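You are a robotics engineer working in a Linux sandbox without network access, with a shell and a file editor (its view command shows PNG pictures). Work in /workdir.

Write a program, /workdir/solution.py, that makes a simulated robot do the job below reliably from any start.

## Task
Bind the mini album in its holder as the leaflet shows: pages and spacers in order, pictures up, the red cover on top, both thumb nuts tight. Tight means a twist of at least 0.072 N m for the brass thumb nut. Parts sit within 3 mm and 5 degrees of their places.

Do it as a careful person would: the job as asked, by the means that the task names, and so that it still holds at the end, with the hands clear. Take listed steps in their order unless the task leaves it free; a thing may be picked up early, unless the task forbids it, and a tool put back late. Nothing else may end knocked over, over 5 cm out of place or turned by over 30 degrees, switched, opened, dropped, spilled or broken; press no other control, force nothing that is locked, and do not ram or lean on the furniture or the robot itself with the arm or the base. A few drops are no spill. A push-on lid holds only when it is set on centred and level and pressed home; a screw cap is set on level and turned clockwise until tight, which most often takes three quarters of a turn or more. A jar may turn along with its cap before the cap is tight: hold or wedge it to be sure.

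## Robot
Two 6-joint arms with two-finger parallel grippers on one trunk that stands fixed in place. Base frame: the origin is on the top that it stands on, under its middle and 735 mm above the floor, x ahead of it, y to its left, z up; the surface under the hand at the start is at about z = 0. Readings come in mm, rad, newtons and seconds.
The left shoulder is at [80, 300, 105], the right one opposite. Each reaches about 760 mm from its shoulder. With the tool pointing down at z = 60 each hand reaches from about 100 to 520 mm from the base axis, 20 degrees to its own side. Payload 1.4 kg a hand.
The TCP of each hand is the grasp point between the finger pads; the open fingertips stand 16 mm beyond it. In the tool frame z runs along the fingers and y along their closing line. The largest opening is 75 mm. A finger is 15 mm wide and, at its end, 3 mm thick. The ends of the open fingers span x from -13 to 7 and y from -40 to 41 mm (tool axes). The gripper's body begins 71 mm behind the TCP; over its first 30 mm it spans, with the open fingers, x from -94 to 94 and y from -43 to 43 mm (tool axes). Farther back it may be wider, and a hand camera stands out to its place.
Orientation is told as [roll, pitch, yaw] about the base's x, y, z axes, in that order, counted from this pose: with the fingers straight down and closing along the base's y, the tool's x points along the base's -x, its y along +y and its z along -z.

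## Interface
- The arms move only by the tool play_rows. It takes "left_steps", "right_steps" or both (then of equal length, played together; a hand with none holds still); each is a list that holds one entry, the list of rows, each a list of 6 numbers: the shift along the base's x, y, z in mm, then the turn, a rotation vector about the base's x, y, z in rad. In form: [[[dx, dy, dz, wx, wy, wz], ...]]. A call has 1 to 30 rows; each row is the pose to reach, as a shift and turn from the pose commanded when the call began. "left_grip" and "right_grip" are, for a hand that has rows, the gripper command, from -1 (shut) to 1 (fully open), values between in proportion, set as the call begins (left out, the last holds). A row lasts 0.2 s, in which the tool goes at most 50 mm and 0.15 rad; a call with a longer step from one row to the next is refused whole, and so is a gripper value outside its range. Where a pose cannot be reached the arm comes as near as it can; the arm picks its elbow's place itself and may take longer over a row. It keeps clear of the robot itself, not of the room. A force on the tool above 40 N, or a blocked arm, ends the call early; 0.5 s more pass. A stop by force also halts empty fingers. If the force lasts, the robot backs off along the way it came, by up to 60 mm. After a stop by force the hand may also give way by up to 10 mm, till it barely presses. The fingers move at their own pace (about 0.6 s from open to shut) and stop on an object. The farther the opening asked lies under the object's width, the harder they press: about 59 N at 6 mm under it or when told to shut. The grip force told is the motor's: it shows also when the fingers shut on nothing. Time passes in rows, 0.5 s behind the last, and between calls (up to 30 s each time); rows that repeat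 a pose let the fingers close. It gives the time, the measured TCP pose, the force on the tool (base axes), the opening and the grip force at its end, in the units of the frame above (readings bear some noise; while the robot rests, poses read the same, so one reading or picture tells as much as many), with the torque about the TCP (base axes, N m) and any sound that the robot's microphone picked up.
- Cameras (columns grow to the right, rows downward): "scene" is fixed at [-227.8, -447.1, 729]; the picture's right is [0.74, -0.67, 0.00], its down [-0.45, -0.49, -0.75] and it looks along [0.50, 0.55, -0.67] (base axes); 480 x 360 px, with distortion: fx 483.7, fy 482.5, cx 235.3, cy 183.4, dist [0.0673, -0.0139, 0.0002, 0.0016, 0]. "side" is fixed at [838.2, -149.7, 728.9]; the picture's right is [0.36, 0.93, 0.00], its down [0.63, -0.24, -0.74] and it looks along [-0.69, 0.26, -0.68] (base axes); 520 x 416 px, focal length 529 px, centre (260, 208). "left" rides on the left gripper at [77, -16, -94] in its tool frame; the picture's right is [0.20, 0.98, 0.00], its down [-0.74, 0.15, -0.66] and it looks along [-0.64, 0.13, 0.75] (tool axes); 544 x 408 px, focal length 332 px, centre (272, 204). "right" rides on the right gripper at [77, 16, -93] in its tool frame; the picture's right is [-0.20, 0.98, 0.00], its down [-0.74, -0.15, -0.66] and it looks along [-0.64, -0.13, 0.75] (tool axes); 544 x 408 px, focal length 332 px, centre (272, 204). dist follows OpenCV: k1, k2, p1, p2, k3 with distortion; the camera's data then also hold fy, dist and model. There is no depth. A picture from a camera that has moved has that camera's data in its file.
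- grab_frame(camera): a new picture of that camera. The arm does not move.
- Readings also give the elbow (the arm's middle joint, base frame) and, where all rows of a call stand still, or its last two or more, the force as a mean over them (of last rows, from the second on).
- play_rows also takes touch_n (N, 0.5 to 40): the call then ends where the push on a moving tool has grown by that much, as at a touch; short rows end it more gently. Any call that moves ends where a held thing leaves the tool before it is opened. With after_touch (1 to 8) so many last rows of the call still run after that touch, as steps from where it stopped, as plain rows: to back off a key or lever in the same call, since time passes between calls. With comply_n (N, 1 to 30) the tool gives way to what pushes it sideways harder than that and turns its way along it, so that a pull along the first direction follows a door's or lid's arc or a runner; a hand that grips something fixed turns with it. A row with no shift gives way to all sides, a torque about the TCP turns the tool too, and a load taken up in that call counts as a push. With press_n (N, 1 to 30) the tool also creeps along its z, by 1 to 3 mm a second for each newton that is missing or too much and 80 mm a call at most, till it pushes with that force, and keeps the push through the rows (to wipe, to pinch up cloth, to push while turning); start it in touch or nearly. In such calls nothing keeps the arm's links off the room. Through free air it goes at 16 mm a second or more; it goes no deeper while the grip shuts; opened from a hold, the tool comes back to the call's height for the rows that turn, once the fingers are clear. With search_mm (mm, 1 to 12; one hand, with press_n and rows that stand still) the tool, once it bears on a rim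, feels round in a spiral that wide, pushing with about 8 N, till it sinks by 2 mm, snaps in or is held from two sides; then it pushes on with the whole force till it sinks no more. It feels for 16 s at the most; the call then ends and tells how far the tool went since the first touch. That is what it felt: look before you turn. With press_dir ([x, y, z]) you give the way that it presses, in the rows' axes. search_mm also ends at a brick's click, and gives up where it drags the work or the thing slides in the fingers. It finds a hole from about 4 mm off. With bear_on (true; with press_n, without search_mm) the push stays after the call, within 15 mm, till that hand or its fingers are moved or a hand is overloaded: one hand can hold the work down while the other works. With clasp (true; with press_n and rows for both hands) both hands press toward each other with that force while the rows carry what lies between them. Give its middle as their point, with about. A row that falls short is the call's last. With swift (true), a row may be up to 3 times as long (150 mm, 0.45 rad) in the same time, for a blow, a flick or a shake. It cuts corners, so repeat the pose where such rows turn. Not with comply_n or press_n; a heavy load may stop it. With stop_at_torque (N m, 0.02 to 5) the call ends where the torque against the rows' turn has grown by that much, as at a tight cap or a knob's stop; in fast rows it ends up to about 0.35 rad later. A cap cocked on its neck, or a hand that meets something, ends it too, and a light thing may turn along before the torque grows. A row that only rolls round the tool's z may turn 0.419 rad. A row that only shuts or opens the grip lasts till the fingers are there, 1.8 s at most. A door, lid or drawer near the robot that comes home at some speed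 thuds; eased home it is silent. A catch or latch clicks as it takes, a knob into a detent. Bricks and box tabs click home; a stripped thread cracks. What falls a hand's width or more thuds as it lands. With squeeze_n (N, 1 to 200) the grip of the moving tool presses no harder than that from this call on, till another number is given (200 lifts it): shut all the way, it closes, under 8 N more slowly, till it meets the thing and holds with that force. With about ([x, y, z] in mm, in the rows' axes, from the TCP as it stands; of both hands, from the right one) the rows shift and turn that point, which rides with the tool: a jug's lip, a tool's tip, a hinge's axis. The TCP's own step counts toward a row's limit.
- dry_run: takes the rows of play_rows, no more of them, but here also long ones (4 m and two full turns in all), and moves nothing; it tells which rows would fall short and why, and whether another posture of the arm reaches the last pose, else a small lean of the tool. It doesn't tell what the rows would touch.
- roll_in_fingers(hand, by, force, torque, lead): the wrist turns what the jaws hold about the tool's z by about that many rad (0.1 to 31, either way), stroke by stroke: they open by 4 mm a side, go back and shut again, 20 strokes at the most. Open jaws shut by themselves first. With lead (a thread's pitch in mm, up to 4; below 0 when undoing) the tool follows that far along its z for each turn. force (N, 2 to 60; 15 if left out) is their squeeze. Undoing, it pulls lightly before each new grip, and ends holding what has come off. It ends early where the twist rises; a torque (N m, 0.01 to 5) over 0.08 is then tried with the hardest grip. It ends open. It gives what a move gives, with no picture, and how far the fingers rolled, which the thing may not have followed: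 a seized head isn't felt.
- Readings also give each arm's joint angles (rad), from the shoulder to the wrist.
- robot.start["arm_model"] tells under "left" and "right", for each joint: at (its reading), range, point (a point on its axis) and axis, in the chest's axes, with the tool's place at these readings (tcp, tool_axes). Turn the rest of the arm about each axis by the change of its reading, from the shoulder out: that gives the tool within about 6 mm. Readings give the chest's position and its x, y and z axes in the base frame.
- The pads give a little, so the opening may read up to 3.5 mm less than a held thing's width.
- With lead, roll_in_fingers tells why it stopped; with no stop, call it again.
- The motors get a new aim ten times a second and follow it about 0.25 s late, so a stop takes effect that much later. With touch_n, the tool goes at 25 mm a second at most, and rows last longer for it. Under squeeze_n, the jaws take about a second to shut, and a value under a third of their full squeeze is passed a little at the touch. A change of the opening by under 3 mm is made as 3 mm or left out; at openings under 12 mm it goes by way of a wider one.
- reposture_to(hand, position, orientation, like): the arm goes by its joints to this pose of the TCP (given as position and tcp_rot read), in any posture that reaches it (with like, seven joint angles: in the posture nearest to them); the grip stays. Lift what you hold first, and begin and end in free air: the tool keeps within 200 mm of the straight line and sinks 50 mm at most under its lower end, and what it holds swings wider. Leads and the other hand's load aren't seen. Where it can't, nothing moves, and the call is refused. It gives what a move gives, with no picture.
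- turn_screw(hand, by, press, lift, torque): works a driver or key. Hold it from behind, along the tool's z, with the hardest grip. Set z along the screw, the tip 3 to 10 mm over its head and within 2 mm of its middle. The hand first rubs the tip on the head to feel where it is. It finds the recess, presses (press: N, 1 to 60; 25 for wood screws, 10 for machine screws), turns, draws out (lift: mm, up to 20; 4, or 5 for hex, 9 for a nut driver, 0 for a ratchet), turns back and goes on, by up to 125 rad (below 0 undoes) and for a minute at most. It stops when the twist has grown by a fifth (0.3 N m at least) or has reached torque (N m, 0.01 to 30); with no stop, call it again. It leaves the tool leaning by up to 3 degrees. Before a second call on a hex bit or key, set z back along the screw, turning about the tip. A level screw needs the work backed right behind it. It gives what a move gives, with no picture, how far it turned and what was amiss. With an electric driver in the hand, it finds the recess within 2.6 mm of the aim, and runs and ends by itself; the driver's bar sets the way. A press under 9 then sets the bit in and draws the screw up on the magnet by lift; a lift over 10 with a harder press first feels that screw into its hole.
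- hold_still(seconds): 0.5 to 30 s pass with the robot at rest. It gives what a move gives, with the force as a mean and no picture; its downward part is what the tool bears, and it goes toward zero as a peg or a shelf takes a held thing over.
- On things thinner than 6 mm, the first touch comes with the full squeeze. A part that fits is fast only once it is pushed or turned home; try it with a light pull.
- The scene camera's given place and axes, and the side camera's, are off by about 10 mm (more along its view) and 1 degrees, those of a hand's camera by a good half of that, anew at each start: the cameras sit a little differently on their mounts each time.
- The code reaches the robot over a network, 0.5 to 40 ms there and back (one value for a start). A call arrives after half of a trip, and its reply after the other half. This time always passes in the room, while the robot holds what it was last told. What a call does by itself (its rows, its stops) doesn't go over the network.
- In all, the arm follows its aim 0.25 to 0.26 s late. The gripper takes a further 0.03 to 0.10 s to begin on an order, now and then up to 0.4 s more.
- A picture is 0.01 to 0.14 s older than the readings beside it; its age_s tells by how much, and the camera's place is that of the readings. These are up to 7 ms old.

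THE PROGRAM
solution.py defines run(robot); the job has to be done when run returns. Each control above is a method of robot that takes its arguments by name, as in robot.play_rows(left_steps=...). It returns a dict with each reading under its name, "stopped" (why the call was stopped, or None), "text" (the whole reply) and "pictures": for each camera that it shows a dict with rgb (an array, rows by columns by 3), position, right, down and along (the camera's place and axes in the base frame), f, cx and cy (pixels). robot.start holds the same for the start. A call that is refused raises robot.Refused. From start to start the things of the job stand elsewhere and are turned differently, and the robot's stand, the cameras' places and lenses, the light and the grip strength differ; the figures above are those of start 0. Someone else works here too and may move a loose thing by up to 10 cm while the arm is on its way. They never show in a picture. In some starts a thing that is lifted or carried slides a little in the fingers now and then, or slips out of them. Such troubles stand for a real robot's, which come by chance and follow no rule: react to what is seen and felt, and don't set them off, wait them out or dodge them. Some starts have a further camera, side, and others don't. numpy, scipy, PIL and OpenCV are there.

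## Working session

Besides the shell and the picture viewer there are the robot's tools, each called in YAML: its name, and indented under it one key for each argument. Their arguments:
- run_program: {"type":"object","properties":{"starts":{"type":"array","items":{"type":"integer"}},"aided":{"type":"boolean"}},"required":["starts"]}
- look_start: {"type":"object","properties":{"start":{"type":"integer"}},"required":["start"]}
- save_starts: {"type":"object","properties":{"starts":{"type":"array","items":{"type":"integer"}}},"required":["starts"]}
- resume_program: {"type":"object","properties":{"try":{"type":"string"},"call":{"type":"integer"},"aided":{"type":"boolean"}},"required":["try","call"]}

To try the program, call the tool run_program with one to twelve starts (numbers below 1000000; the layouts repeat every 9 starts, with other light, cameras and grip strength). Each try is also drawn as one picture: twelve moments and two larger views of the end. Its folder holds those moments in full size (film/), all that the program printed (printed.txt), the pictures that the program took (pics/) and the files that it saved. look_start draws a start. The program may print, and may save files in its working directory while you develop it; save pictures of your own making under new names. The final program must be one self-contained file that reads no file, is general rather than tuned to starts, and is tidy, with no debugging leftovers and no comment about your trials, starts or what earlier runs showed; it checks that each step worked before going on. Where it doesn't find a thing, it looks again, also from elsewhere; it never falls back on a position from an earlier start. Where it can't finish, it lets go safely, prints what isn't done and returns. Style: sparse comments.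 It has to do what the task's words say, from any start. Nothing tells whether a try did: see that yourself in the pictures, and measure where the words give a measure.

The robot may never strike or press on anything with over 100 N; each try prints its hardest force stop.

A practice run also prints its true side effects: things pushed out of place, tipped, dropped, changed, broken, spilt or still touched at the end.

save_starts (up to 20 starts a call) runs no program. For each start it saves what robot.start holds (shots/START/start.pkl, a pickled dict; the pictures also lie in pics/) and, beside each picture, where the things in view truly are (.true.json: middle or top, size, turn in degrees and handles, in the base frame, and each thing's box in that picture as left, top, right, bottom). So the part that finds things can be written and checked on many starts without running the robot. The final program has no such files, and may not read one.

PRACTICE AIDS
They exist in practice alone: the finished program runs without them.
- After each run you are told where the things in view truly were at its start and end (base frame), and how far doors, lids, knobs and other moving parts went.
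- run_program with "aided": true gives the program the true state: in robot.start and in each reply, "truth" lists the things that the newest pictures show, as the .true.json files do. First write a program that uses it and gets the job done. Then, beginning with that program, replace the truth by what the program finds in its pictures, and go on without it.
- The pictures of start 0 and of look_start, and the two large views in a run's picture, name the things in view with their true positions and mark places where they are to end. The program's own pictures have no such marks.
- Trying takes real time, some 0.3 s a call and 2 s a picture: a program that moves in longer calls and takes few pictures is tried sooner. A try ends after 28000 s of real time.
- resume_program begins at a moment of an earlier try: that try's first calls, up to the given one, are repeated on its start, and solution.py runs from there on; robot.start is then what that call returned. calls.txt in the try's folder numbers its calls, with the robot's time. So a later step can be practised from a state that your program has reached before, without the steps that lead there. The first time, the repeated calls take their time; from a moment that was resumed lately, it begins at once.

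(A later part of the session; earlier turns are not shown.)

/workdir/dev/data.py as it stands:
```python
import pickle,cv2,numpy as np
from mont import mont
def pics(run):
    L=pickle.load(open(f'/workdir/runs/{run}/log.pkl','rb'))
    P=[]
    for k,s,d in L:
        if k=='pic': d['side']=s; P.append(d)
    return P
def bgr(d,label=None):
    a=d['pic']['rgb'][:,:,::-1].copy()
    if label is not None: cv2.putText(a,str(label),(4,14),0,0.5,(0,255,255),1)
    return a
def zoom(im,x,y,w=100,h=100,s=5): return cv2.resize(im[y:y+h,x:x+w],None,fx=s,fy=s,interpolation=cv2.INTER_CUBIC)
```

```bash
cd /workdir && cat src/c_vision.py
```

```text
# ---------------------------------------------------------------- vision

# Each colour: hue and its tolerance in degrees, least and greatest saturation.
COLOURS = {"blue": (213, 16, 0.35, 1.0), "yellow": (49, 12, 0.42, 1.0), "pink": (328, 24, 0.14, 0.56),
           "green": (102, 24, 0.33, 1.0), "red": (354, 13, 0.52, 1.0), "white": (0, 999, 0.0, 0.2),
           "brown": (29, 12, 0.28, 0.78), "brass": (41, 12, 0.5, 1.0)}


def sample(image, uv):
    uv = np.clip(uv, -1e4, 1e4).astype(np.float32)
    grid = uv if uv.ndim == 3 else uv[None]
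    values = cv2.remap(image, grid[..., 0], grid[..., 1], cv2.INTER_LINEAR)
    return values if uv.ndim == 3 else values[0]


def likeness(rgb, colour):
    hue, spread, low, high = COLOURS[colour]
    hsv = cv2.cvtColor(np.atleast_3d(rgb).reshape(-1, 1, 3).astype(np.float32), cv2.COLOR_RGB2HSV)[:, 0]
    off = np.abs((hsv[:, 0] - hue + 180) % 360 - 180)
    margin = np.minimum((spread - off) / 6, np.minimum(hsv[:, 1] - low + (low == 0), high - hsv[:, 1] + (high == 1)) / 0.08)
    return np.clip(0.5 + margin, 0, 1).reshape(rgb.shape[:-1]).astype(np.float32)


class Fit:
    """A thing's pose T as found in one picture, with how well it is known and how well the edges agree."""

    def __init__(self, T, information, good, seen, curve):
        self.T, self.information, self.curve = T, information, curve
        self.good, self.seen = good, seen
        self.visible = float(seen.mean())
        self.support = float(good.sum() / max(seen.sum(), 1))

    def support_of(self, *curves):
        chosen = np.isin(self.curve, curves)
        return float(self.good[chosen].sum() / max(self.seen[chosen].sum(), 0.3 * chosen.sum(), 1))


class Shot:
    """A picture, the pose T of the camera that took it, and the pixels that are known to be blocked."""

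    def __init__(self, picture, T):
        self.image = picture["rgb"].astype(np.float32)
        self.f, self.centre = picture["f"], np.array([picture["cx"], picture["cy"]]) - 0.5
        self.T = T
        self.free = np.zeros(self.image.shape[:2], np.uint8)
        self.free[3:-3, 3:-3] = 1
        pixels = self.image[:240:4, ::4].reshape(-1, 3) + 1
        grey = pixels[(pixels.min(1) > 0.72 * pixels.max(1)) & (pixels.min(1) > 70) & (pixels.max(1) < 250)]
        self.balance = np.median(grey.mean(1, keepdims=True) / grey, axis=0) if len(grey) > 200 else np.ones(3)

    def project(self, T, points):
        X = apply(inv(self.T) @ T, points)
        return X[..., :2] / np.maximum(X[..., 2:], 1.0) * self.f + self.centre

    def ray_to(self, uv, z):
        ray = np.c_[(np.atleast_2d(uv) - self.centre) / self.f, np.ones(len(np.atleast_2d(uv)))] @ self.T[:3, :3].T
        return self.T[:3, 3] + ray * ((z - self.T[2, 3]) / np.minimum(ray[:, 2:], -1e-3))

    def without(self, T, hulls, margin=2):
        """The same picture with what lies behind these convex bodies left out."""
        shot = object.__new__(Shot)
        shot.__dict__.update(self.__dict__, free=self.free.copy())
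        for hull in hulls:
            corners = cv2.convexHull(np.clip(self.project(T, hull), -3000, 3000).round().astype(np.int32))
            cv2.fillConvexPoly(shot.free, corners, 0)
            cv2.polylines(shot.free, [corners], True, 0, 2 * margin + 1)
        return shot

    def sees(self, T, points):
        return sample(self.free.astype(np.float32), self.project(T, points)) > 0.99

    def colour_match(self, thing, T):
        seen = self.sees(T, thing.patch)
        rgb = sample(self.image, self.project(T, thing.patch))[seen] * self.balance
        return float(likeness(rgb, thing.colour).mean()) if seen.sum() > 3 else 0.0

    def trace(self, T, edges, reach):
        """For each edge sample: its normal in the picture, how far off the picture's edge lies, its contrast."""
        uv = self.project(T, edges[:, :3])
        along = self.project(T, edges[:, :3] + 0.1 * edges[:, 3:6]) - uv
        along /= np.linalg.norm(along, axis=1)[:, None] + 1e-9
        normal = along[:, ::-1] * (1, -1)
        offsets = np.arange(-reach - 2, reach + 2.01, 0.5)
        across = uv[:, None] + offsets[None, :, None] * normal[:, None]
        profile = sum(sample(self.image, across + k * along[:, None]) for k in (-1, 0, 1)) / 3
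        grey = profile.mean(2)
        step = np.linalg.norm(profile[:, 5:-1] + profile[:, 4:-2] - profile[:, 2:-4] - profile[:, 1:-5], axis=2) / 3
        valley = np.maximum((grey[:, 6:] + grey[:, :-6]) / 2 - grey[:, 3:-3] - np.abs(grey[:, 6:] - grey[:, :-6]) / 4, 0)
        response, offsets = np.where(edges[:, 6:7] > 0, valley, step), offsets[3:-3]
        left, middle, right = response[:, :-2], response[:, 1:-1], response[:, 2:]
        merit = np.sqrt(middle) * np.exp(-(offsets[1:-1] / reach) ** 2) * ((middle >= left) & (middle > right))
        rows, best = np.arange(len(uv)), merit.argmax(1)
        left, middle, right = left[rows, best], middle[rows, best], right[rows, best]
        offset = offsets[best + 1] + 0.25 * np.clip((right - left) / np.maximum(2 * middle - left - right, 1e-6), -1, 1)
        contrast = middle / (grey[rows, best + 4] + 30) * (merit[rows, best] > 0)
        seen = sample(self.free.astype(np.float32), uv) > 0.99
        return uv, normal, offset, contrast * seen, seen

    def fit(self, thing, T, doubt, reaches=(6, 4, 3, 2, 1.5, 1.5), expected=None):
        """Pulls the thing's outline onto the picture's edges. doubt: the covariance (own axes) round expected."""
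        prior, expected = np.linalg.inv(doubt), T if expected is None else expected
        for reach in reaches:
            edges = thing.edges(apply(inv(T), self.T[:3, 3]))
            uv, normal, offset, contrast, seen = self.trace(T, edges, reach)
            J = np.stack([((self.project(T @ moved(np.eye(4), d * 1e-4), edges[:, :3]) - uv) * normal).sum(1) * 1e4
                          for d in np.eye(6)], axis=1)
            away, step = diff(inv(T) @ expected, np.eye(4)), np.zeros(6)
            for scale in np.array([1.0, 0.6, 0.4, 0.3, 0.3]) * reach:
                weight = np.clip(contrast / 0.1 - 0.25, 0, 1) / (1 + ((offset - J @ step) / scale) ** 2) ** 2 / reach ** 2
                information = J.T @ (J * weight[:, None])
                step = np.linalg.solve(information + prior, J.T @ (weight * offset) + prior @ away)
            T = T @ moved(np.eye(4), step)
        good = seen & (contrast > 0.04) & (np.abs(offset - J @ step) < 0.9)
        return Fit(T, information, good, seen, edges[:, 7])

    def search(self, thing, plane, half, yaws, count, cell=1.5):
        """The likeliest poses of a thing that lies in the xy plane of a frame, up to half from its origin."""
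        edges = thing.edges(np.array([0, 0, 1e4]))
        edges = edges[edges[:, 2] > -2]
        size = int(np.linalg.norm(edges[:, :2], axis=1).max() / cell) + 4
        n = int(half / cell) + size
        fine = (np.arange(4 * n + 2) - 2 * n - 0.5) * cell / 2
        uv = self.project(plane, np.stack([*np.meshgrid(fine, fine), np.zeros((len(fine),) * 2)], axis=2))
        free = cv2.erode(sample(self.free, uv), np.ones((3, 3), np.uint8))
        view = sample(self.image, uv)
        log = cv2.GaussianBlur(np.log(view + 30), (0, 0), 0.8)
        gx, gy = cv2.Sobel(log, cv2.CV_32F, 1, 0), cv2.Sobel(log, cv2.CV_32F, 0, 1)
        power = np.sqrt((gx * gx + gy * gy).sum(2))
        gain = free / (power * power + 0.25)
        layers = np.dstack([(gx * gx - gy * gy).sum(2) * gain, 2 * (gx * gy).sum(2) * gain,
                            likeness(view * self.balance, thing.colour) * free]).astype(np.float32)
        layers = cv2.GaussianBlur(cv2.resize(layers, (2 * n + 1,) * 2, interpolation=cv2.INTER_AREA), (0, 0), 0.8)
        scores = []
        for yaw in yaws:
            R, template = turn((0, 0, yaw)), np.zeros((2 * size + 1, 2 * size + 1, 3), np.float32)
            cells = np.round(edges[:, :3] @ R.T / cell).astype(int) + size
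            angle = 2 * (np.arctan2(edges[:, 4], edges[:, 3]) + yaw)
            np.add.at(template, (cells[:, 1], cells[:, 0]), -np.c_[np.cos(angle), np.sin(angle), 0 * angle] / len(edges))
            cells = np.round(thing.patch @ R.T / cell).astype(int) + size
            np.add.at(template, (cells[:, 1], cells[:, 0], 2), (0.1 if thing.colour == "white" else 0.4) / len(cells))
            scores.append(cv2.matchTemplate(layers, template, cv2.TM_CCORR))
        scores, found = np.array(scores), []
        for _ in range(count):
            k, row, col = np.unravel_index(scores.argmax(), scores.shape)
            found.append((float(scores[k, row, col]),
                          plane @ flat((col - n + size) * cell, (row - n + size) * cell, 0, yaws[k])))
            alike = np.abs(wrap(np.asarray(yaws) - yaws[k])) < 0.2
            scores[alike, max(row - 2, 0):row + 3, max(col - 2, 0):col + 3] = -1
        return found
```

```bash
cd /workdir && cat src/d_arm.py
```

```text
# ---------------------------------------------------------------- arms

class Calibration:
    """Kalman filter for how far each hand truly is from its readings, and for the holder's place."""
    LOCAL = np.array([0.5] * 3 + [0.004] * 3)
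    ARM = np.r_[[0.04] * 6, [0.02] * 3, [6] * 3, [0.02] * 3, [2] * 3, [0.015] * 3, LOCAL]

    def __init__(self):
        self.P = spread(*self.ARM, *self.ARM, 40, 40, 0.2)
        self.x = np.zeros(len(self.P))
        self.first_seen = None

    @property
    def holder(self):
        return self.first_seen @ flat(*self.x[-3:-1], 0, self.x[-1])

    def basis(self, index, T, J):
        """The effect on the hand of joint zeros, sag, the arm's footing, the hand's seat and a local rest."""
        B, n = np.zeros((6, len(self.x))), len(self.ARM)
        B[:, index * n:(index + 1) * n] = np.c_[J, J[:, 1:4] * J[2, 1:4] / 300, lever(T[:3, 3] - (250, 80, 0)),
                                                both(T[:3, :3]), np.eye(6)]
        return B

    def forget(self, index, travel):
        local = np.arange(-6, 0) + (index + 1) * len(self.ARM)
        keep = math.exp(-travel / 0.6) * (1 - 0.1 * min(1.0, travel / 0.004))
        self.x[local] *= keep
        self.P[local] *= keep
        self.P[:, local] *= keep
        self.P[local, local] += (1 - keep ** 2) * self.LOCAL ** 2

    def learn(self, H, doubt, offset, information):
        gain = self.P @ H.T @ np.linalg.inv(doubt)
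        self.x += gain @ offset
        self.P -= gain @ (doubt - np.linalg.inv(np.linalg.inv(doubt) + information)) @ gain.T


def camera_pose(picture):
    axes = np.c_[picture["right"], picture["down"], picture["along"]]
    return pose(picture["position"], Rotation.from_matrix(axes).as_matrix())


class Arm:
    """One arm with its camera. told is the pose that is read, aim the one commanded, hand the true one."""
    DEAD_BAND = np.array([0.007, 0.018, 0.014, 0.009, 0.010, 0.010])
    ALL, WRIST, SHOULDER = [0, 1, 2, 3, 4, 5], [3, 4, 5], [1]

    def __init__(self, robot, side, calibration):
        self.robot, self.side, self.calibration = robot, side, calibration
        self.index, self.sign = (0, 1) if side == "left" else (1, -1)
        self.chain, self.told = Chain(robot.start, side), None
        self.read(robot.start)
        self.aim, self.band = self.told, np.array([-self.DEAD_BAND, self.DEAD_BAND])
        self.told_mount = self.mount = inv(self.told) @ camera_pose(robot.start["pictures"][side])

    def read(self, reply):
        self.q = np.array(reply[self.side + "_joint angles"])[self.chain.used]
        self.J = self.chain.forward(self.q)[1]
        self.gap, self.force = reply[self.side + "_finger_gap"], np.array(reply[self.side + "_ft_force"])
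        roll, pitch, yaw = reply[self.side + "_tcp_rot"]
        self.set_told(tool(reply[self.side + "_position"], yaw, pitch, roll))

    def set_told(self, told):
        if self.told is not None:
            self.calibration.forget(self.index, norm(diff(told, self.told) * ([1 / 300] * 3 + [1] * 3)))
        self.told = told

    @property
    def hand(self):
        return moved(self.told, self.calibration.basis(self.index, self.told, self.J) @ self.calibration.x)

    @property
    def lag(self):
        return np.linalg.solve(self.J, diff(self.aim, self.told))

    def solve(self, goal):
        """The reading at which the hand is at a true pose, its joint angles and the room that they have left."""
        told, q = goal, self.chain.seed(goal)
        for _ in range(3):
            q, room = self.chain.inverse(told, q)
            if room <= -1:
                break
            told = moved(goal, -self.calibration.basis(self.index, told, self.chain.forward(q)[1]) @ self.calibration.x)
        return told, q, room

    def is_free(self, *goals):
        """Whether the arm reaches these poses in turn without meeting the robot."""
        rows = [diff(self.solve(goal)[0], self.aim).tolist() for goal in goals]
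        return "fall short" not in self.robot.dry_run(**{self.side + "_steps": [rows]})["text"]

    def play(self, path, grip=None, **options):
        """Runs through the commanded poses; tells whether it got to the end."""
        if grip is not None:
            options[self.side + "_grip"] = float(np.clip(grip / 37.5 - 1, -1, 1))
        for first in range(0, len(path), 30):
            part, before = path[first:first + 30], self.q
            options[self.side + "_steps"] = [[diff(T, self.aim).tolist() for T in part]]
            self.reply = self.robot.play_rows(**options)
            self.read(self.reply)
            if self.reply["stopped"] or "out of reach" in self.reply["text"]:
                print("   short:", self.side, self.reply["stopped"], [l for l in self.reply["text"].splitlines() if "reach" in l])  # DEV
                self.aim = self.told
                return False
            self.aim = part[-1]
        return True

    def follow(self, joints, **options):
        """Runs through these joint angles, leading each joint by its dead band."""
        q, lag, path = self.chain.inverse(self.told, self.q)[0], self.lag, []
        for target in joints:
            lag = np.clip(lag + 5 * (target - q), *self.band)
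            path.append(self.chain.forward(target + lag)[0])
            q, drive = target, target - q
        done = self.play(self.spaced(path), **options)
        if done and norm(self.force) < 6:
            for end, way in enumerate((-1, 1)):
                sliding = (way * drive > 0.002) & (lag == self.band[end])
                seen = way * np.clip(way * self.lag, 0.5 * self.DEAD_BAND, 1.6 * self.DEAD_BAND)
                self.band[end] += 0.25 * sliding * (seen - self.band[end])
        return done

    def spaced(self, aims, step=45.0):
        path = [self.aim]
        for aim in aims:
            start, d = path[-1], diff(aim, path[-1])
            n = max(1, math.ceil(norm(d[:3]) / step), math.ceil(norm(d[3:]) / 0.14))
            path += [moved(start, d * (i + 1) / n) for i in range(n)]
        return path[1:] + path[-1:]

    def go(self, goal, step=12.0, **options):
        """Moves the hand in a straight line to a true pose."""
        d, q, joints = diff(self.solve(goal)[0], self.told), self.q, []
        n = max(2, math.ceil(max(norm(d[:3]), 200 * norm(d[3:])) / step))
        for i in range(n):
            q = self.chain.inverse(moved(self.told, d * (i + 1) / n), q)[0]
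            joints.append(q)
        return self.follow(joints, **options)

    def travel(self, goal, **options):
        """Swings the hand through the air to a true pose, no lower than its way's ends."""
        (told, end, _), joints = self.solve(goal), []
        n = 3 + math.ceil(max(norm(told[:3, 3] - self.told[:3, 3]) / 24, np.abs(end - self.q).max() / 0.09))
        for i in range(1, n + 1):
            part = (i / n + 0.5 - 0.5 * math.cos(math.pi * i / n)) / 2
            q = self.q + part * (end - self.q)
            T = self.chain.forward(q)[0]
            sag = self.told[2, 3] + part * (told[2, 3] - self.told[2, 3]) - T[2, 3]
            joints.append(self.chain.inverse(raised(T, sag), q)[0] if sag > 0 else q)
        return self.follow(joints, **options)

    def error(self, goal, point):
        return np.r_[apply(goal, point) - apply(self.hand, point), diff(goal, self.hand)[3:]]

    def jacobian(self, point):
        return lever(self.hand[:3, :3] @ point) @ self.J

    def nudge(self, error, point, joints, weights):
        """Works off an error at a point of the hand with these joints alone; friction holds the others."""
        dq, lag = np.zeros(6), self.lag
        dq[joints] = np.linalg.lstsq(self.jacobian(point)[:, joints] * np.c_[weights], error * weights, rcond=None)[0]
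        lag = np.where(dq > 0.001, np.maximum(lag, 0.8 * self.band[1]) + dq,
                       np.where(dq < -0.001, np.minimum(lag, 0.8 * self.band[0]) + dq, 0.3 * lag + 0.7 * self.band.mean(0)))
        return self.play(self.spaced([moved(self.told, self.J @ np.clip(lag, -0.07, 0.07))], 4.0))

    def excess(self, goal, point, limits):
        """The errors sideways, in height, in tilt and in yaw, as shares of their limits."""
        error = self.error(goal, point)
        return np.array([norm(error[:2]), abs(error[2]), norm(error[3:5]), abs(error[5])]) / limits

    def settle(self, goal, point, limits, tries=5):
        for _ in range(tries):
            error, excess = self.error(goal, point), self.excess(goal, point, limits)
            if excess.max() < 1:
                return
            if excess[2] > 1 or norm(error[:2]) > 2.5 or abs(error[2]) > 3.5:
                self.nudge(error, point, self.ALL, [1, 1, 1, 150, 150, 150])
            elif excess[1] > 0.8:
                self.nudge(error, point, self.WRIST + self.SHOULDER, [1, 1, 1, 0, 0, 40])
            else:
                self.nudge(error, point, self.WRIST, [1, 1, 0, 0, 0, 40])

    def grip(self, opening, squeeze=None):
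        options = {} if squeeze is None else {"squeeze_n": squeeze}
        return self.play([self.aim] * 5, grip=opening, **options)

    def look(self):
        picture = self.robot.grab_frame(camera=self.side)["pictures"][self.side]
        self.set_told(camera_pose(picture) @ inv(self.told_mount))
        self.picture = picture
        return Shot(picture, self.hand @ self.mount).without(self.hand, Fingers(self.gap).hulls())

    def find_mount(self, pictures):
        """Finds where the camera really sits from the open fingers, which stay sharp in the mean of many pictures."""
        shot = Shot(dict(pictures[0], rgb=np.mean([p["rgb"] for p in pictures], axis=0)), self.told_mount)
        fingers = Fingers(self.gap)
        edges = fingers.edges()
        log = cv2.GaussianBlur(np.log(shot.image.mean(2) + 10), (0, 0), 2)
        slope = np.dstack([cv2.Sobel(log, cv2.CV_32F, 1, 0), cv2.Sobel(log, cv2.CV_32F, 0, 1)])
        outward = shot.trace(np.eye(4), edges, 2)[1] * np.where(np.isin(edges[:, 7], (0, 3)), -1, 1)[:, None]
        shifts = np.stack(np.meshgrid(*[np.arange(-16, 16.1, 2)] * 3), axis=-1).reshape(-1, 3)
        score = np.tanh((sample(slope, shot.project(np.eye(4), edges[:, :3] + shifts[:, None])) * outward).sum(2)).mean(1)
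        fit = shot.fit(fingers, pose(shifts[score.argmax()]), spread(20, 20, 20, 0.012, 0.012, 0.012), expected=np.eye(4))
        self.mount = inv(fit.T) @ self.told_mount
        return fit.support

    def doubt(self, T, own):
        """How the filter's state shows in a thing's apparent pose, and that pose's covariance."""
        basis = self.calibration.basis(self.index, self.told, self.J)
        H = -both(T[:3, :3].T) @ lever(T[:3, 3] - self.hand[:3, 3]) @ basis
        if own is None:
            H[[0, 1, 5], [-3, -2, -1]] = 1
            own = spread(0.05, 0.05, 0.05, 0.001, 0.001, 0.001)
        return H, H @ self.calibration.P @ H.T + own

    def learn(self, shot, fit, expected, own):
        """Takes a fit into the calibration; gives the thing's pose as it stands after that."""
        H, doubt = self.doubt(expected, own)
        seen = inv(shot.T) @ fit.T
        self.calibration.learn(H, doubt, diff(inv(expected) @ fit.T, np.eye(4)), fit.information)
        shot.T = self.hand @ self.mount
        return shot.T @ seen
```

```bash
cd /workdir && cat src/e_job.py; cat dev/build.py dev/lib.py dev/s.py dev/rec.py
```

```text
# ---------------------------------------------------------------- the job

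SPACER, NUT = Sheet("spacer", "brown", 8.0), Nut()
ORDER = [Sheet("blue page", "blue"), SPACER, Sheet("yellow page", "yellow"), SPACER, Sheet("pink page", "pink"), SPACER,
         Sheet("green page", "green"), SPACER, Sheet("title page", "white"), Sheet("red cover", "red")]
TIPS = np.array([0, 0, TIP_Z])
CLEAR_Z = 70.0
SQUEEZE = 15.0
LYING = spread(6, 6, 0.3, 0.004, 0.004, 0.1)
LEANING = spread(6, 6, 6, 0.15, 0.08, 0.1)


class Trouble(Exception):
    """A step did not work."""


class Part:
    """A loose thing, where it was last seen; in a hand, held is its pose in the hand's frame."""

    def __init__(self, thing, T, merit):
        self.thing, self.T, self.merit, self.held = thing, T, merit, None


def grip_pose(thing, along, pitch, yaw, depth):
    """The hand in a part's frame, its lowest fingertip corner this far under the part's top."""
    return flat(0, 0, 0, yaw) @ tool((-along, 0, 5.7 * abs(math.sin(pitch)) - depth), 0, pitch) @ pose(-TIPS)


def with_tips_at(hand, z):
    return raised(hand, z - apply(hand, TIPS)[2])


class Job:
    def __init__(self, robot):
        self.robot, self.calibration, self.holder = robot, Calibration(), Holder()
        self.arms = [Arm(robot, side, self.calibration) for side in ("left", "right")]
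        self.parts, self.todo = [], ORDER + [NUT, NUT]

    # Looking

    def look(self, arm, part=None):
        """A picture without what the held part and the stack hide."""
        shot = arm.look()
        return shot if part is None else shot.without(arm.hand @ part.held, [part.thing.hull], 3)

    def find_holder(self, arm, shot):
        centre = flat(*shot.ray_to(shot.centre - (0, 70), HOLDER_Z)[0])
        found = [shot.fit(self.holder, T, spread(15, 15, 15, 0.07, 0.07, 0.1), (9, 6, 4, 3, 2, 1.5, 1.5))
                 for lift in (0, -14, 14) for _, T in shot.search(self.holder, raised(centre, lift), 130, self.holder.yaws, 3, 2.5)]
        fit = max(found, key=lambda f: f.support * min(f.visible, 0.6))
        print("   holder", arm.side, round(fit.support, 2), round(fit.visible, 2), fit.T[:3, 3])  # DEV
        if fit.support < 0.8 or fit.visible < 0.5:
            return False
        if self.calibration.first_seen is None:
            self.calibration.first_seen = flat(*fit.T[:2, 3], HOLDER_Z, yaw_of(fit.T))
        arm.learn(shot, fit, self.calibration.holder, None)
        return True

    def sight_holder(self, arm, shot):
        """Corrects the calibration by what shows of the holder."""
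        expected = self.calibration.holder
        doubt = arm.doubt(expected, None)[1]
        view = shot.without(expected, [box(61, 30, 0, self.holder.stack)]) if self.holder.stack else shot
        starts = [expected]
        if doubt[0, 0] + doubt[1, 1] > 3:
            starts += [T for _, T in view.search(self.holder, expected, 20, np.radians([-4, -2, 0, 2, 4]), 2)]
        fit = max((view.fit(self.holder, T, doubt, expected=expected) for T in starts), key=lambda f: f.good.sum())
        self.robot.note("holder", arm=arm.side, shot=view, fit=fit, thing=self.holder.stack, off=diff(inv(expected) @ fit.T, np.eye(4)))  # DEV
        if fit.support < 0.6 or fit.good.sum() < 12:
            return False
        arm.learn(view, fit, expected, None)
        shot.T = view.T
        return True

    def merit(self, shot, thing, fit):
        marks = fit.support_of(1) if thing is NUT else fit.support_of(4, 5)
        return (0.7 * fit.support + 0.3 * marks) * min(1.0, 0.4 + fit.visible) * min(1.0, 0.3 + shot.colour_match(thing, fit.T))

    def spot(self, arm, shot, thing, around, half, yaws, count, cell=1.5):
        """Where a thing may lie round a pose, as merit, fit and the pose that the fit began at; the best first."""
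        found = []
        for _, T in shot.search(thing, around, half, yaws, count, cell):
            fit = shot.fit(thing, T, arm.doubt(T, LYING)[1])
            found.append((self.merit(shot, thing, fit), fit, T))
        return sorted(found, key=lambda entry: -entry[0])

    def missing(self):
        return [thing for thing in dict.fromkeys(self.todo)
                if sum(p.thing is thing and p.merit > 0.7 for p in self.parts) < self.todo.count(thing)]

    def gather(self, arm, shot, things):
        """Notes the things of these kinds that a picture shows."""
        x, y, _ = shot.ray_to(shot.centre - (0, 70), 0)[0]
        for thing in things:
            for z in ((NUT_HEIGHT,) if thing is NUT else (REST_Z,)):
                for merit, fit, start in self.spot(arm, shot, thing, flat(x, y, z), 140, thing.yaws, 5, 1.2 if thing is NUT else 2.0):
                    self.robot.note("spot", arm=arm.side, thing=thing.name, merit=merit, T=fit.T, support=fit.support, visible=fit.visible)  # DEV
                    if merit < 0.5 or norm(fit.T[:2, 3] - self.calibration.holder[:2, 3]) < 50:
                        continue
                    T = arm.learn(shot, fit, start, LYING) if merit > 0.8 and thing.is_page else fit.T
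                    near = [p for p in self.parts if p.thing is thing and norm(p.T[:2, 3] - T[:2, 3]) < 20]
                    if all(p.merit < merit for p in near):
                        self.parts = [p for p in self.parts if p not in near] + [Part(thing, T, merit)]

    def park(self, arm):
        arm.travel(tool((300, 330 * arm.sign, 120)))

    def get_bearings(self, arm):
        """Finds the camera's place on the hand, then the holder."""
        pictures = []
        for x, y, pitch in ((330, 300, 0), (260, 290, 0.1), (300, 200, -0.1), (220, 160, 0.1)):
            arm.travel(tool((x, y * arm.sign, 125), 0, pitch), grip=75)
            arm.look()
            pictures.append(arm.picture)
        support = arm.find_mount(pictures)
        print("   mount", arm.side, round(support, 2), arm.mount[:3, 3])  # DEV
        for x, y in ((220, 70), (270, 40), (200, 0), (270, 140), (200, -80), (300, -60)):
            if self.calibration.first_seen is not None:
                x, y, _ = apply(self.calibration.holder, (-45, 20 * arm.sign, 0))
            arm.travel(tool((x, y, 115), 0, -0.1))
            if self.find_holder(arm, arm.look()):
                break
        else:
            raise Trouble("the holder was not found")
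        for x, y, z, yaw in ((-55, 35, 100, 0.25), (-35, 0, 78, 0), (-60, 5, 80, -0.3)):
            arm.travel(self.calibration.holder @ tool((x, y * arm.sign, z), yaw * arm.sign, -0.1))
            self.sight_holder(arm, arm.look())

    def survey(self, arm):
        near = [tool((200, y, 125), 0, 0.25) for y in ((200, 300, 400) if arm.sign > 0 else (-30, -130, -230))]
        far = [tool((310, y, 125), 0, -0.2) for y in ((20, 130, 250) if arm.sign > 0 else (-20, -120))]
        for view in far + near[::-1]:
            if self.missing() and arm.solve(view)[2] > 0.03:
                arm.travel(view)
                self.gather(arm, arm.look(), self.missing())

    # Picking up

    def seat(self, thing, height):
        """A sheet's pose on the posts, its underside this far over the back cover."""
        return self.calibration.holder @ flat(0, HOLE_Y - thing.hole_y, height + THICK)

    def plan(self, part):
        """The arm and the grip that suit both where a sheet lies and the holder."""
        thing, options = part.thing, []
        alongs = {24: 0, 10: 0.6, -8: 1.0, -24: 1.6} if thing.is_page else {43: 0, 5: 0.3}
        for arm in self.arms:
            for yaw in (0, math.pi):
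                for along, cost in alongs.items():
                    for pitch in (-0.35, -0.2, -0.1, 0, 0.15, 0.3, 0.45):
                        options.append((cost + 2 * abs(pitch + 0.05), arm, yaw, grip_pose(thing, along, pitch, yaw, THICK + 2.5)))
        ranked = []
        for cost, arm, yaw, grip in options:
            hand = part.T @ grip
            over = self.seat(thing, POST_HEIGHT + 10) @ (np.eye(4) if thing.is_page else flat(0, 0, 0, yaw)) @ grip
            if norm(hand[:2, 3] - arm.chain.point[0, :2]) > 520:
                continue
            room = 1.0
            for goal in (over, with_tips_at(hand, CLEAR_Z), hand):
                room = min(room, arm.solve(goal)[2]) if room > 0.04 else room
            if room > 0.04:
                ranked.append((cost + 12 * max(0, 0.18 - room), arm, yaw, grip))
        for _, arm, yaw, grip in sorted(ranked, key=lambda entry: entry[0]):
            hand = part.T @ grip
            inward = pose(np.r_[arm.chain.point[0, :2] - hand[:2, 3], 0] * 8 / norm(arm.chain.point[0, :2] - hand[:2, 3]))
            if arm.is_free(with_tips_at(hand, CLEAR_Z), inward @ with_tips_at(hand, CLEAR_Z), inward @ raised(hand, -4)):
                if yaw and not thing.is_page:
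                    part.T, grip = part.T @ flat(0, 0, 0, yaw), flat(0, 0, 0, yaw) @ grip
                return arm, grip
        raise Trouble(f"the {thing.name} is out of reach")

    def relocate(self, arm, part, half):
        """Finds a part again near where it was; tells whether it is there."""
        shot, thing = arm.look(), part.thing
        around = flat(*part.T[:2, 3], NUT_HEIGHT if thing is NUT else REST_Z, yaw_of(part.T))
        merit, fit, start = self.spot(arm, shot, thing, around, half, thing.yaws[:1] if thing is NUT else np.radians(np.arange(-half, half + 1, 2) * 0.7), 3)[0]
        self.robot.note("part", arm=arm.side, shot=shot, fit=fit, thing=thing, merit=merit)  # DEV
        if merit < 0.5:
            return False
        part.T = arm.learn(shot, fit, start, LYING)
        return True

    def pick(self, arm, part, grip):
        thing = part.thing
        opening = min(75, thing.width + 20)
        arm.travel(with_tips_at(part.T @ grip, CLEAR_Z), grip=opening)
        if not self.relocate(arm, part, 15):
            raise Trouble(f"the {thing.name} is not where it was")
        arm.go(raised(part.T @ grip, 16))
        if not self.relocate(arm, part, 5):
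            raise Trouble(f"the {thing.name} is not where it was")
        limits = (1.2, 0.8, 0.02, 0.02)
        arm.settle(raised(part.T @ grip, 16), TIPS, (2.5, 3, 0.03, 0.03))
        arm.go(part.T @ grip, step=4)
        for _ in range(3):
            arm.settle(part.T @ grip, TIPS, limits)
            if not self.relocate(arm, part, 3):
                raise Trouble(f"the {thing.name} is not where it was")
            if arm.excess(part.T @ grip, TIPS, limits).max() < 1.3:
                break
        print("   grasp error", arm.error(part.T @ grip, TIPS) * [1, 1, 1, 1e3, 1e3, 1e3])  # DEV
        arm.grip(0, SQUEEZE)
        print("   gap", arm.gap, arm.reply[arm.side + "_gripper_force"])  # DEV
        part.held = inv(arm.hand) @ part.T
        arm.go(raised(arm.hand, 12), step=4)
        arm.go(with_tips_at(arm.hand, CLEAR_Z))
        self.sight_held(arm, part, arm.look())

    def sight_held(self, arm, part, shot):
        """Finds how a part sits in the fingers; tells how far it has shifted."""
        thing, expected = part.thing, arm.hand @ part.held
        doubt = spread(1.5, 1, 1.5, 0.03, 0.05, 0.02)
        fit = shot.fit(thing, expected, doubt, (4, 3, 2, 1.5, 1.5))
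        self.robot.note("held", arm=arm.side, shot=shot, fit=fit, thing=thing, off=diff(inv(expected) @ fit.T, np.eye(4)))  # DEV
        if fit.support < 0.5 or abs(arm.gap - thing.width) > 5:
            raise Trouble(f"the {thing.name} is not in the fingers")
        part.held = inv(arm.hand) @ fit.T

    # Threading

    def sight_both(self, arm, part):
        shot = arm.look()
        self.sight_held(arm, part, shot)
        return self.sight_holder(arm, shot.without(arm.hand @ part.held, [part.thing.hull], 3))

    def hand_for(self, part, height, shift=(0, 0, 0)):
        return pose(shift) @ self.seat(part.thing, height) @ inv(part.held)

    def thread(self, arm, part):
        thing = part.thing
        arm.travel(self.hand_for(part, POST_HEIGHT + 12, (-12, 45 * arm.sign, 0)))
        self.sight_both(arm, part)
        arm.go(self.hand_for(part, POST_HEIGHT + 10))
        self.sight_both(arm, part)
        gap, limits = 3.0, (0.35, 1.0, 0.03, 0.006)
        arm.go(self.hand_for(part, POST_HEIGHT + gap), step=3)
        for i in range(12):
            self.sight_both(arm, part)
            point = apply(part.held, (0, thing.hole_y, -THICK))
            dip = arm.jacobian(point)[:3, 1] / arm.jacobian(point)[2, 1]
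            height = apply(inv(self.calibration.holder) @ arm.hand, point)[2] - POST_HEIGHT
            goal = self.hand_for(part, POST_HEIGHT + gap, dip * (1, 1, 0) * (height + 1))
            print("   align", arm.error(goal, point) * [1, 1, 1, 1e3, 1e3, 1e3])  # DEV
            if arm.excess(goal, point, limits).max() < 1.3:
                break
            arm.settle(goal, point, limits, 3)
        for _ in range(4):
            height = apply(inv(self.calibration.holder) @ arm.hand, point)[2] - POST_HEIGHT
            if height < -4:
                break
            arm.nudge(np.array([0, 0, max(-6 - height, -5), 0, 0, 0]), point, arm.SHOULDER, [0, 0, 1, 0, 0, 0])
            self.sight_both(arm, part)  # DEV
            print("   dip", apply(inv(self.calibration.holder) @ arm.hand @ part.held, thing.holes - (0, 0, THICK)).ravel(), arm.force)  # DEV
        self.sight_both(arm, part)
        arm.go(self.hand_for(part, self.holder.stack + 4), step=3)
        self.sight_both(arm, part)
        print("   low", apply(inv(self.calibration.holder) @ arm.hand @ part.held, thing.holes - (0, 0, THICK)).ravel(), arm.force)  # DEV
        arm.grip(thing.width + 8)
        arm.go(with_tips_at(arm.hand, CLEAR_Z), step=8)
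        self.holder.stack += THICK
        shot = arm.look()
        self.sight_holder(arm, shot)
        expected = self.seat(thing, self.holder.stack - THICK)
        fit = shot.fit(thing, expected, spread(1, 1, 3, 0.05, 0.03, 0.01))
        self.robot.note("seated", arm=arm.side, shot=shot, fit=fit, thing=thing)  # DEV
        print("   seated", round(fit.support, 2), diff(inv(expected) @ fit.T, np.eye(4)) * [1, 1, 1, 1e3, 1e3, 1e3])  # DEV

    def bind(self):
        for arm in self.arms:
            self.get_bearings(arm)
            self.survey(arm)
            self.park(arm)
        for p in self.parts: print("  ", p.thing.name, p.T[:3, 3], round(math.degrees(yaw_of(p.T))), round(p.merit, 2))  # DEV
        busy = None
        while self.todo[0] is not NUT:
            thing = self.todo[0]
            part = max((p for p in self.parts if p.thing is thing), key=lambda p: p.merit)
            arm, grip = self.plan(part)
            print(thing.name, arm.side, apply(grip, TIPS), round(math.asin(grip[0, 2]), 2))  # DEV
            if busy not in (None, arm):
                self.park(busy)
            busy = arm
            self.pick(arm, part, grip)
            self.thread(arm, part)
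            self.parts.remove(part)
            self.todo.pop(0)
        self.park(busy)


def run(robot):
    np.set_printoptions(precision=1, suppress=True, linewidth=170)  # DEV
    Job(robot).bind()
import sys,glob
# build.py final | dev | path/to/experiment.py  [replay_run calls]
mode=sys.argv[1]
t=''.join(open(f).read() for f in sorted(glob.glob('/workdir/src/*.py')))
if mode=='final': t=''.join(l for l in t.splitlines(True) if not l.rstrip().endswith('# DEV'))
else:
    if mode!='dev': t+='\n\n'+open(mode).read()
    t+='\nQUIET=700\nREPLAY=%r\n'%((sys.argv[2],int(sys.argv[3])) if len(sys.argv)>2 else None,)
    t+=open('/workdir/dev/rec.py').read()
open('/workdir/solution.py','w').write(t)
compile(t,'solution.py','exec');print(len(t.splitlines()),'lines')
import sys,glob,pickle
sys.path.insert(0,'/workdir/dev')
from data import *
for _f in sorted(glob.glob('/workdir/src/*.py')): exec(compile(open(_f).read(),_f,'exec'))
np.set_printoptions(precision=2,suppress=True,linewidth=170)
def camT(p): return pose(p['position'],Rotation.from_matrix(np.c_[p['right'],p['down'],p['along']]).as_matrix())
def draw(shot,items,s=1):
    im=shot.image[:,:,::-1].copy();im[shot.free==0]=im[shot.free==0]*0.9+(12,0,12)
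    im=cv2.resize(im.clip(0,255).astype(np.uint8),None,fx=s,fy=s,interpolation=cv2.INTER_CUBIC)
    for thing,T in items:
        f=T if isinstance(T,Fit) else None;T=f.T if f else T
        e=thing.edges(apply(inv(T),shot.T[:3,3]));uv=(shot.project(T,e[:,:3])+.5)*s-.5
        for i,u in enumerate(uv):
            c=(0,255,0) if f is None or len(f.good)!=len(uv) or f.good[i] else (0,0,255) if f.seen[i] else (255,128,0)
            x,y=np.round(u).astype(int)
            if 0<=x<im.shape[1] and 0<=y<im.shape[0]: im[y:y+1+(s>1),x:x+1+(s>1)]=c
    return im
THINGS={t.name:t for t in ORDER+[NUT]}
def load(run):
    if len(run)<4: run=sorted(glob.glob(f'/workdir/runs/{run}*'))[0].split('/')[-1]
    L=pickle.load(open(f'/workdir/runs/{run}/log.pkl','rb'));notes=[];pic=None
    for e in L:
        if e[0]=='grab_frame': pic=e[2]['pictures'][e[1]['camera']];truth=e[2].get('truth')
        if e[0]=='note':
            d=dict(e[2],tag=e[1],pic=pic,truth=truth)
            if 'shot' in d:
                s=Shot(pic,d['shot']['T']);s.free=np.unpackbits(d['shot']['free']).reshape(s.free.shape);d['shot']=s
            if 'fit' in d: f=object.__new__(Fit);f.__dict__.update(d['fit']);d['fit']=f
            if e[1]=='holder': h=Holder();h.stack=d['thing'];d['thing']=h
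            elif d.get('thing') in THINGS: d['thing']=THINGS[d['thing']]
            notes.append(d)
    return L,notes
def show(notes,ns,s=1,crop=None):
    out=[]
    for n in ns:
        N=[d for d in notes if d['n']==n and 'fit' in d]
        if not N: continue
        sh=N[0]['shot'];items=[]
        for d in N:
            f=d['fit'];f2=object.__new__(Fit);f2.__dict__.update(f.__dict__,T=sh.T@inv(d['shot'].T)@f.T);items.append((d['thing'],f2))
        im=draw(sh,items,s)
        if crop: im=im[crop[1]*s:crop[3]*s,crop[0]*s:crop[2]*s].copy()
        cv2.putText(im,'%d %s'%(n,' '.join('%s %.2f'%(d['tag'],d['fit'].support) for d in N)),(4,14),0,0.5,(0,255,255),1);out.append(im)
    return out
from lib import *
# s.py run scale cols n n n ...
L,N=load(sys.argv[1]);s=int(sys.argv[2])
mont(show(N,[int(a) for a in sys.argv[4:]],s),'tmp/a.png',int(sys.argv[3]),False)


import pickle, traceback, time
def _pack(v):
    if isinstance(v,Shot): return dict(T=v.T.copy(),free=np.packbits(v.free))
    if isinstance(v,Fit): return dict(v.__dict__)
    if isinstance(v,(Sheet,Nut)): return v.name
    return v
class Recorder:
    def __init__(s,robot):
        s.robot=robot; s.start=robot.start; s.Refused=robot.Refused; s.log=[('start',{},robot.start)]; s.n=0; s.old=[]
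        if REPLAY:
            old=pickle.load(open('/workdir/runs/%s/log.pkl'%REPLAY[0],'rb')); s.start=old[0][2]; s.log=[old[0]]
            s.old=[e for e in old[1:] if e[0]!='note'][:REPLAY[1]]
    def __getattr__(s,name):
        def call(**kw):
            s.n+=1
            if s.old:
                e=s.old.pop(0); assert e[0]==name,(s.n,e[0],name); s.log.append(e); return e[2]
            try: r=getattr(s.robot,name)(**kw)
            except s.Refused as e:
                s.log.append((name,kw,('refused',str(e)))); raise
            s.log.append((name,kw,r)); return r
        return call
    def note(s,tag,**kw): s.log.append(('note',tag,dict({k:_pack(v) for k,v in kw.items()},n=s.n)))
_run=run
def run(robot):
    global REC,print
    REC=Recorder(robot); lines=[]; import builtins
    def print(*a): lines.append('%4d '%REC.n+' '.join(map(str,a)))
    t=time.process_time()
    try: _run(REC)
    except Exception: print(traceback.format_exc())
    finally:
        pickle.dump(REC.log,open('log.pkl','wb')); open('out.txt','w').write('\n'.join(lines)+'\n')
        builtins.print('\n'.join(l for l in lines if not l.startswith('     ',4) and not l.startswith('    ',4))[-QUIET:],'\ncpu',round(time.process_time()-t))
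```

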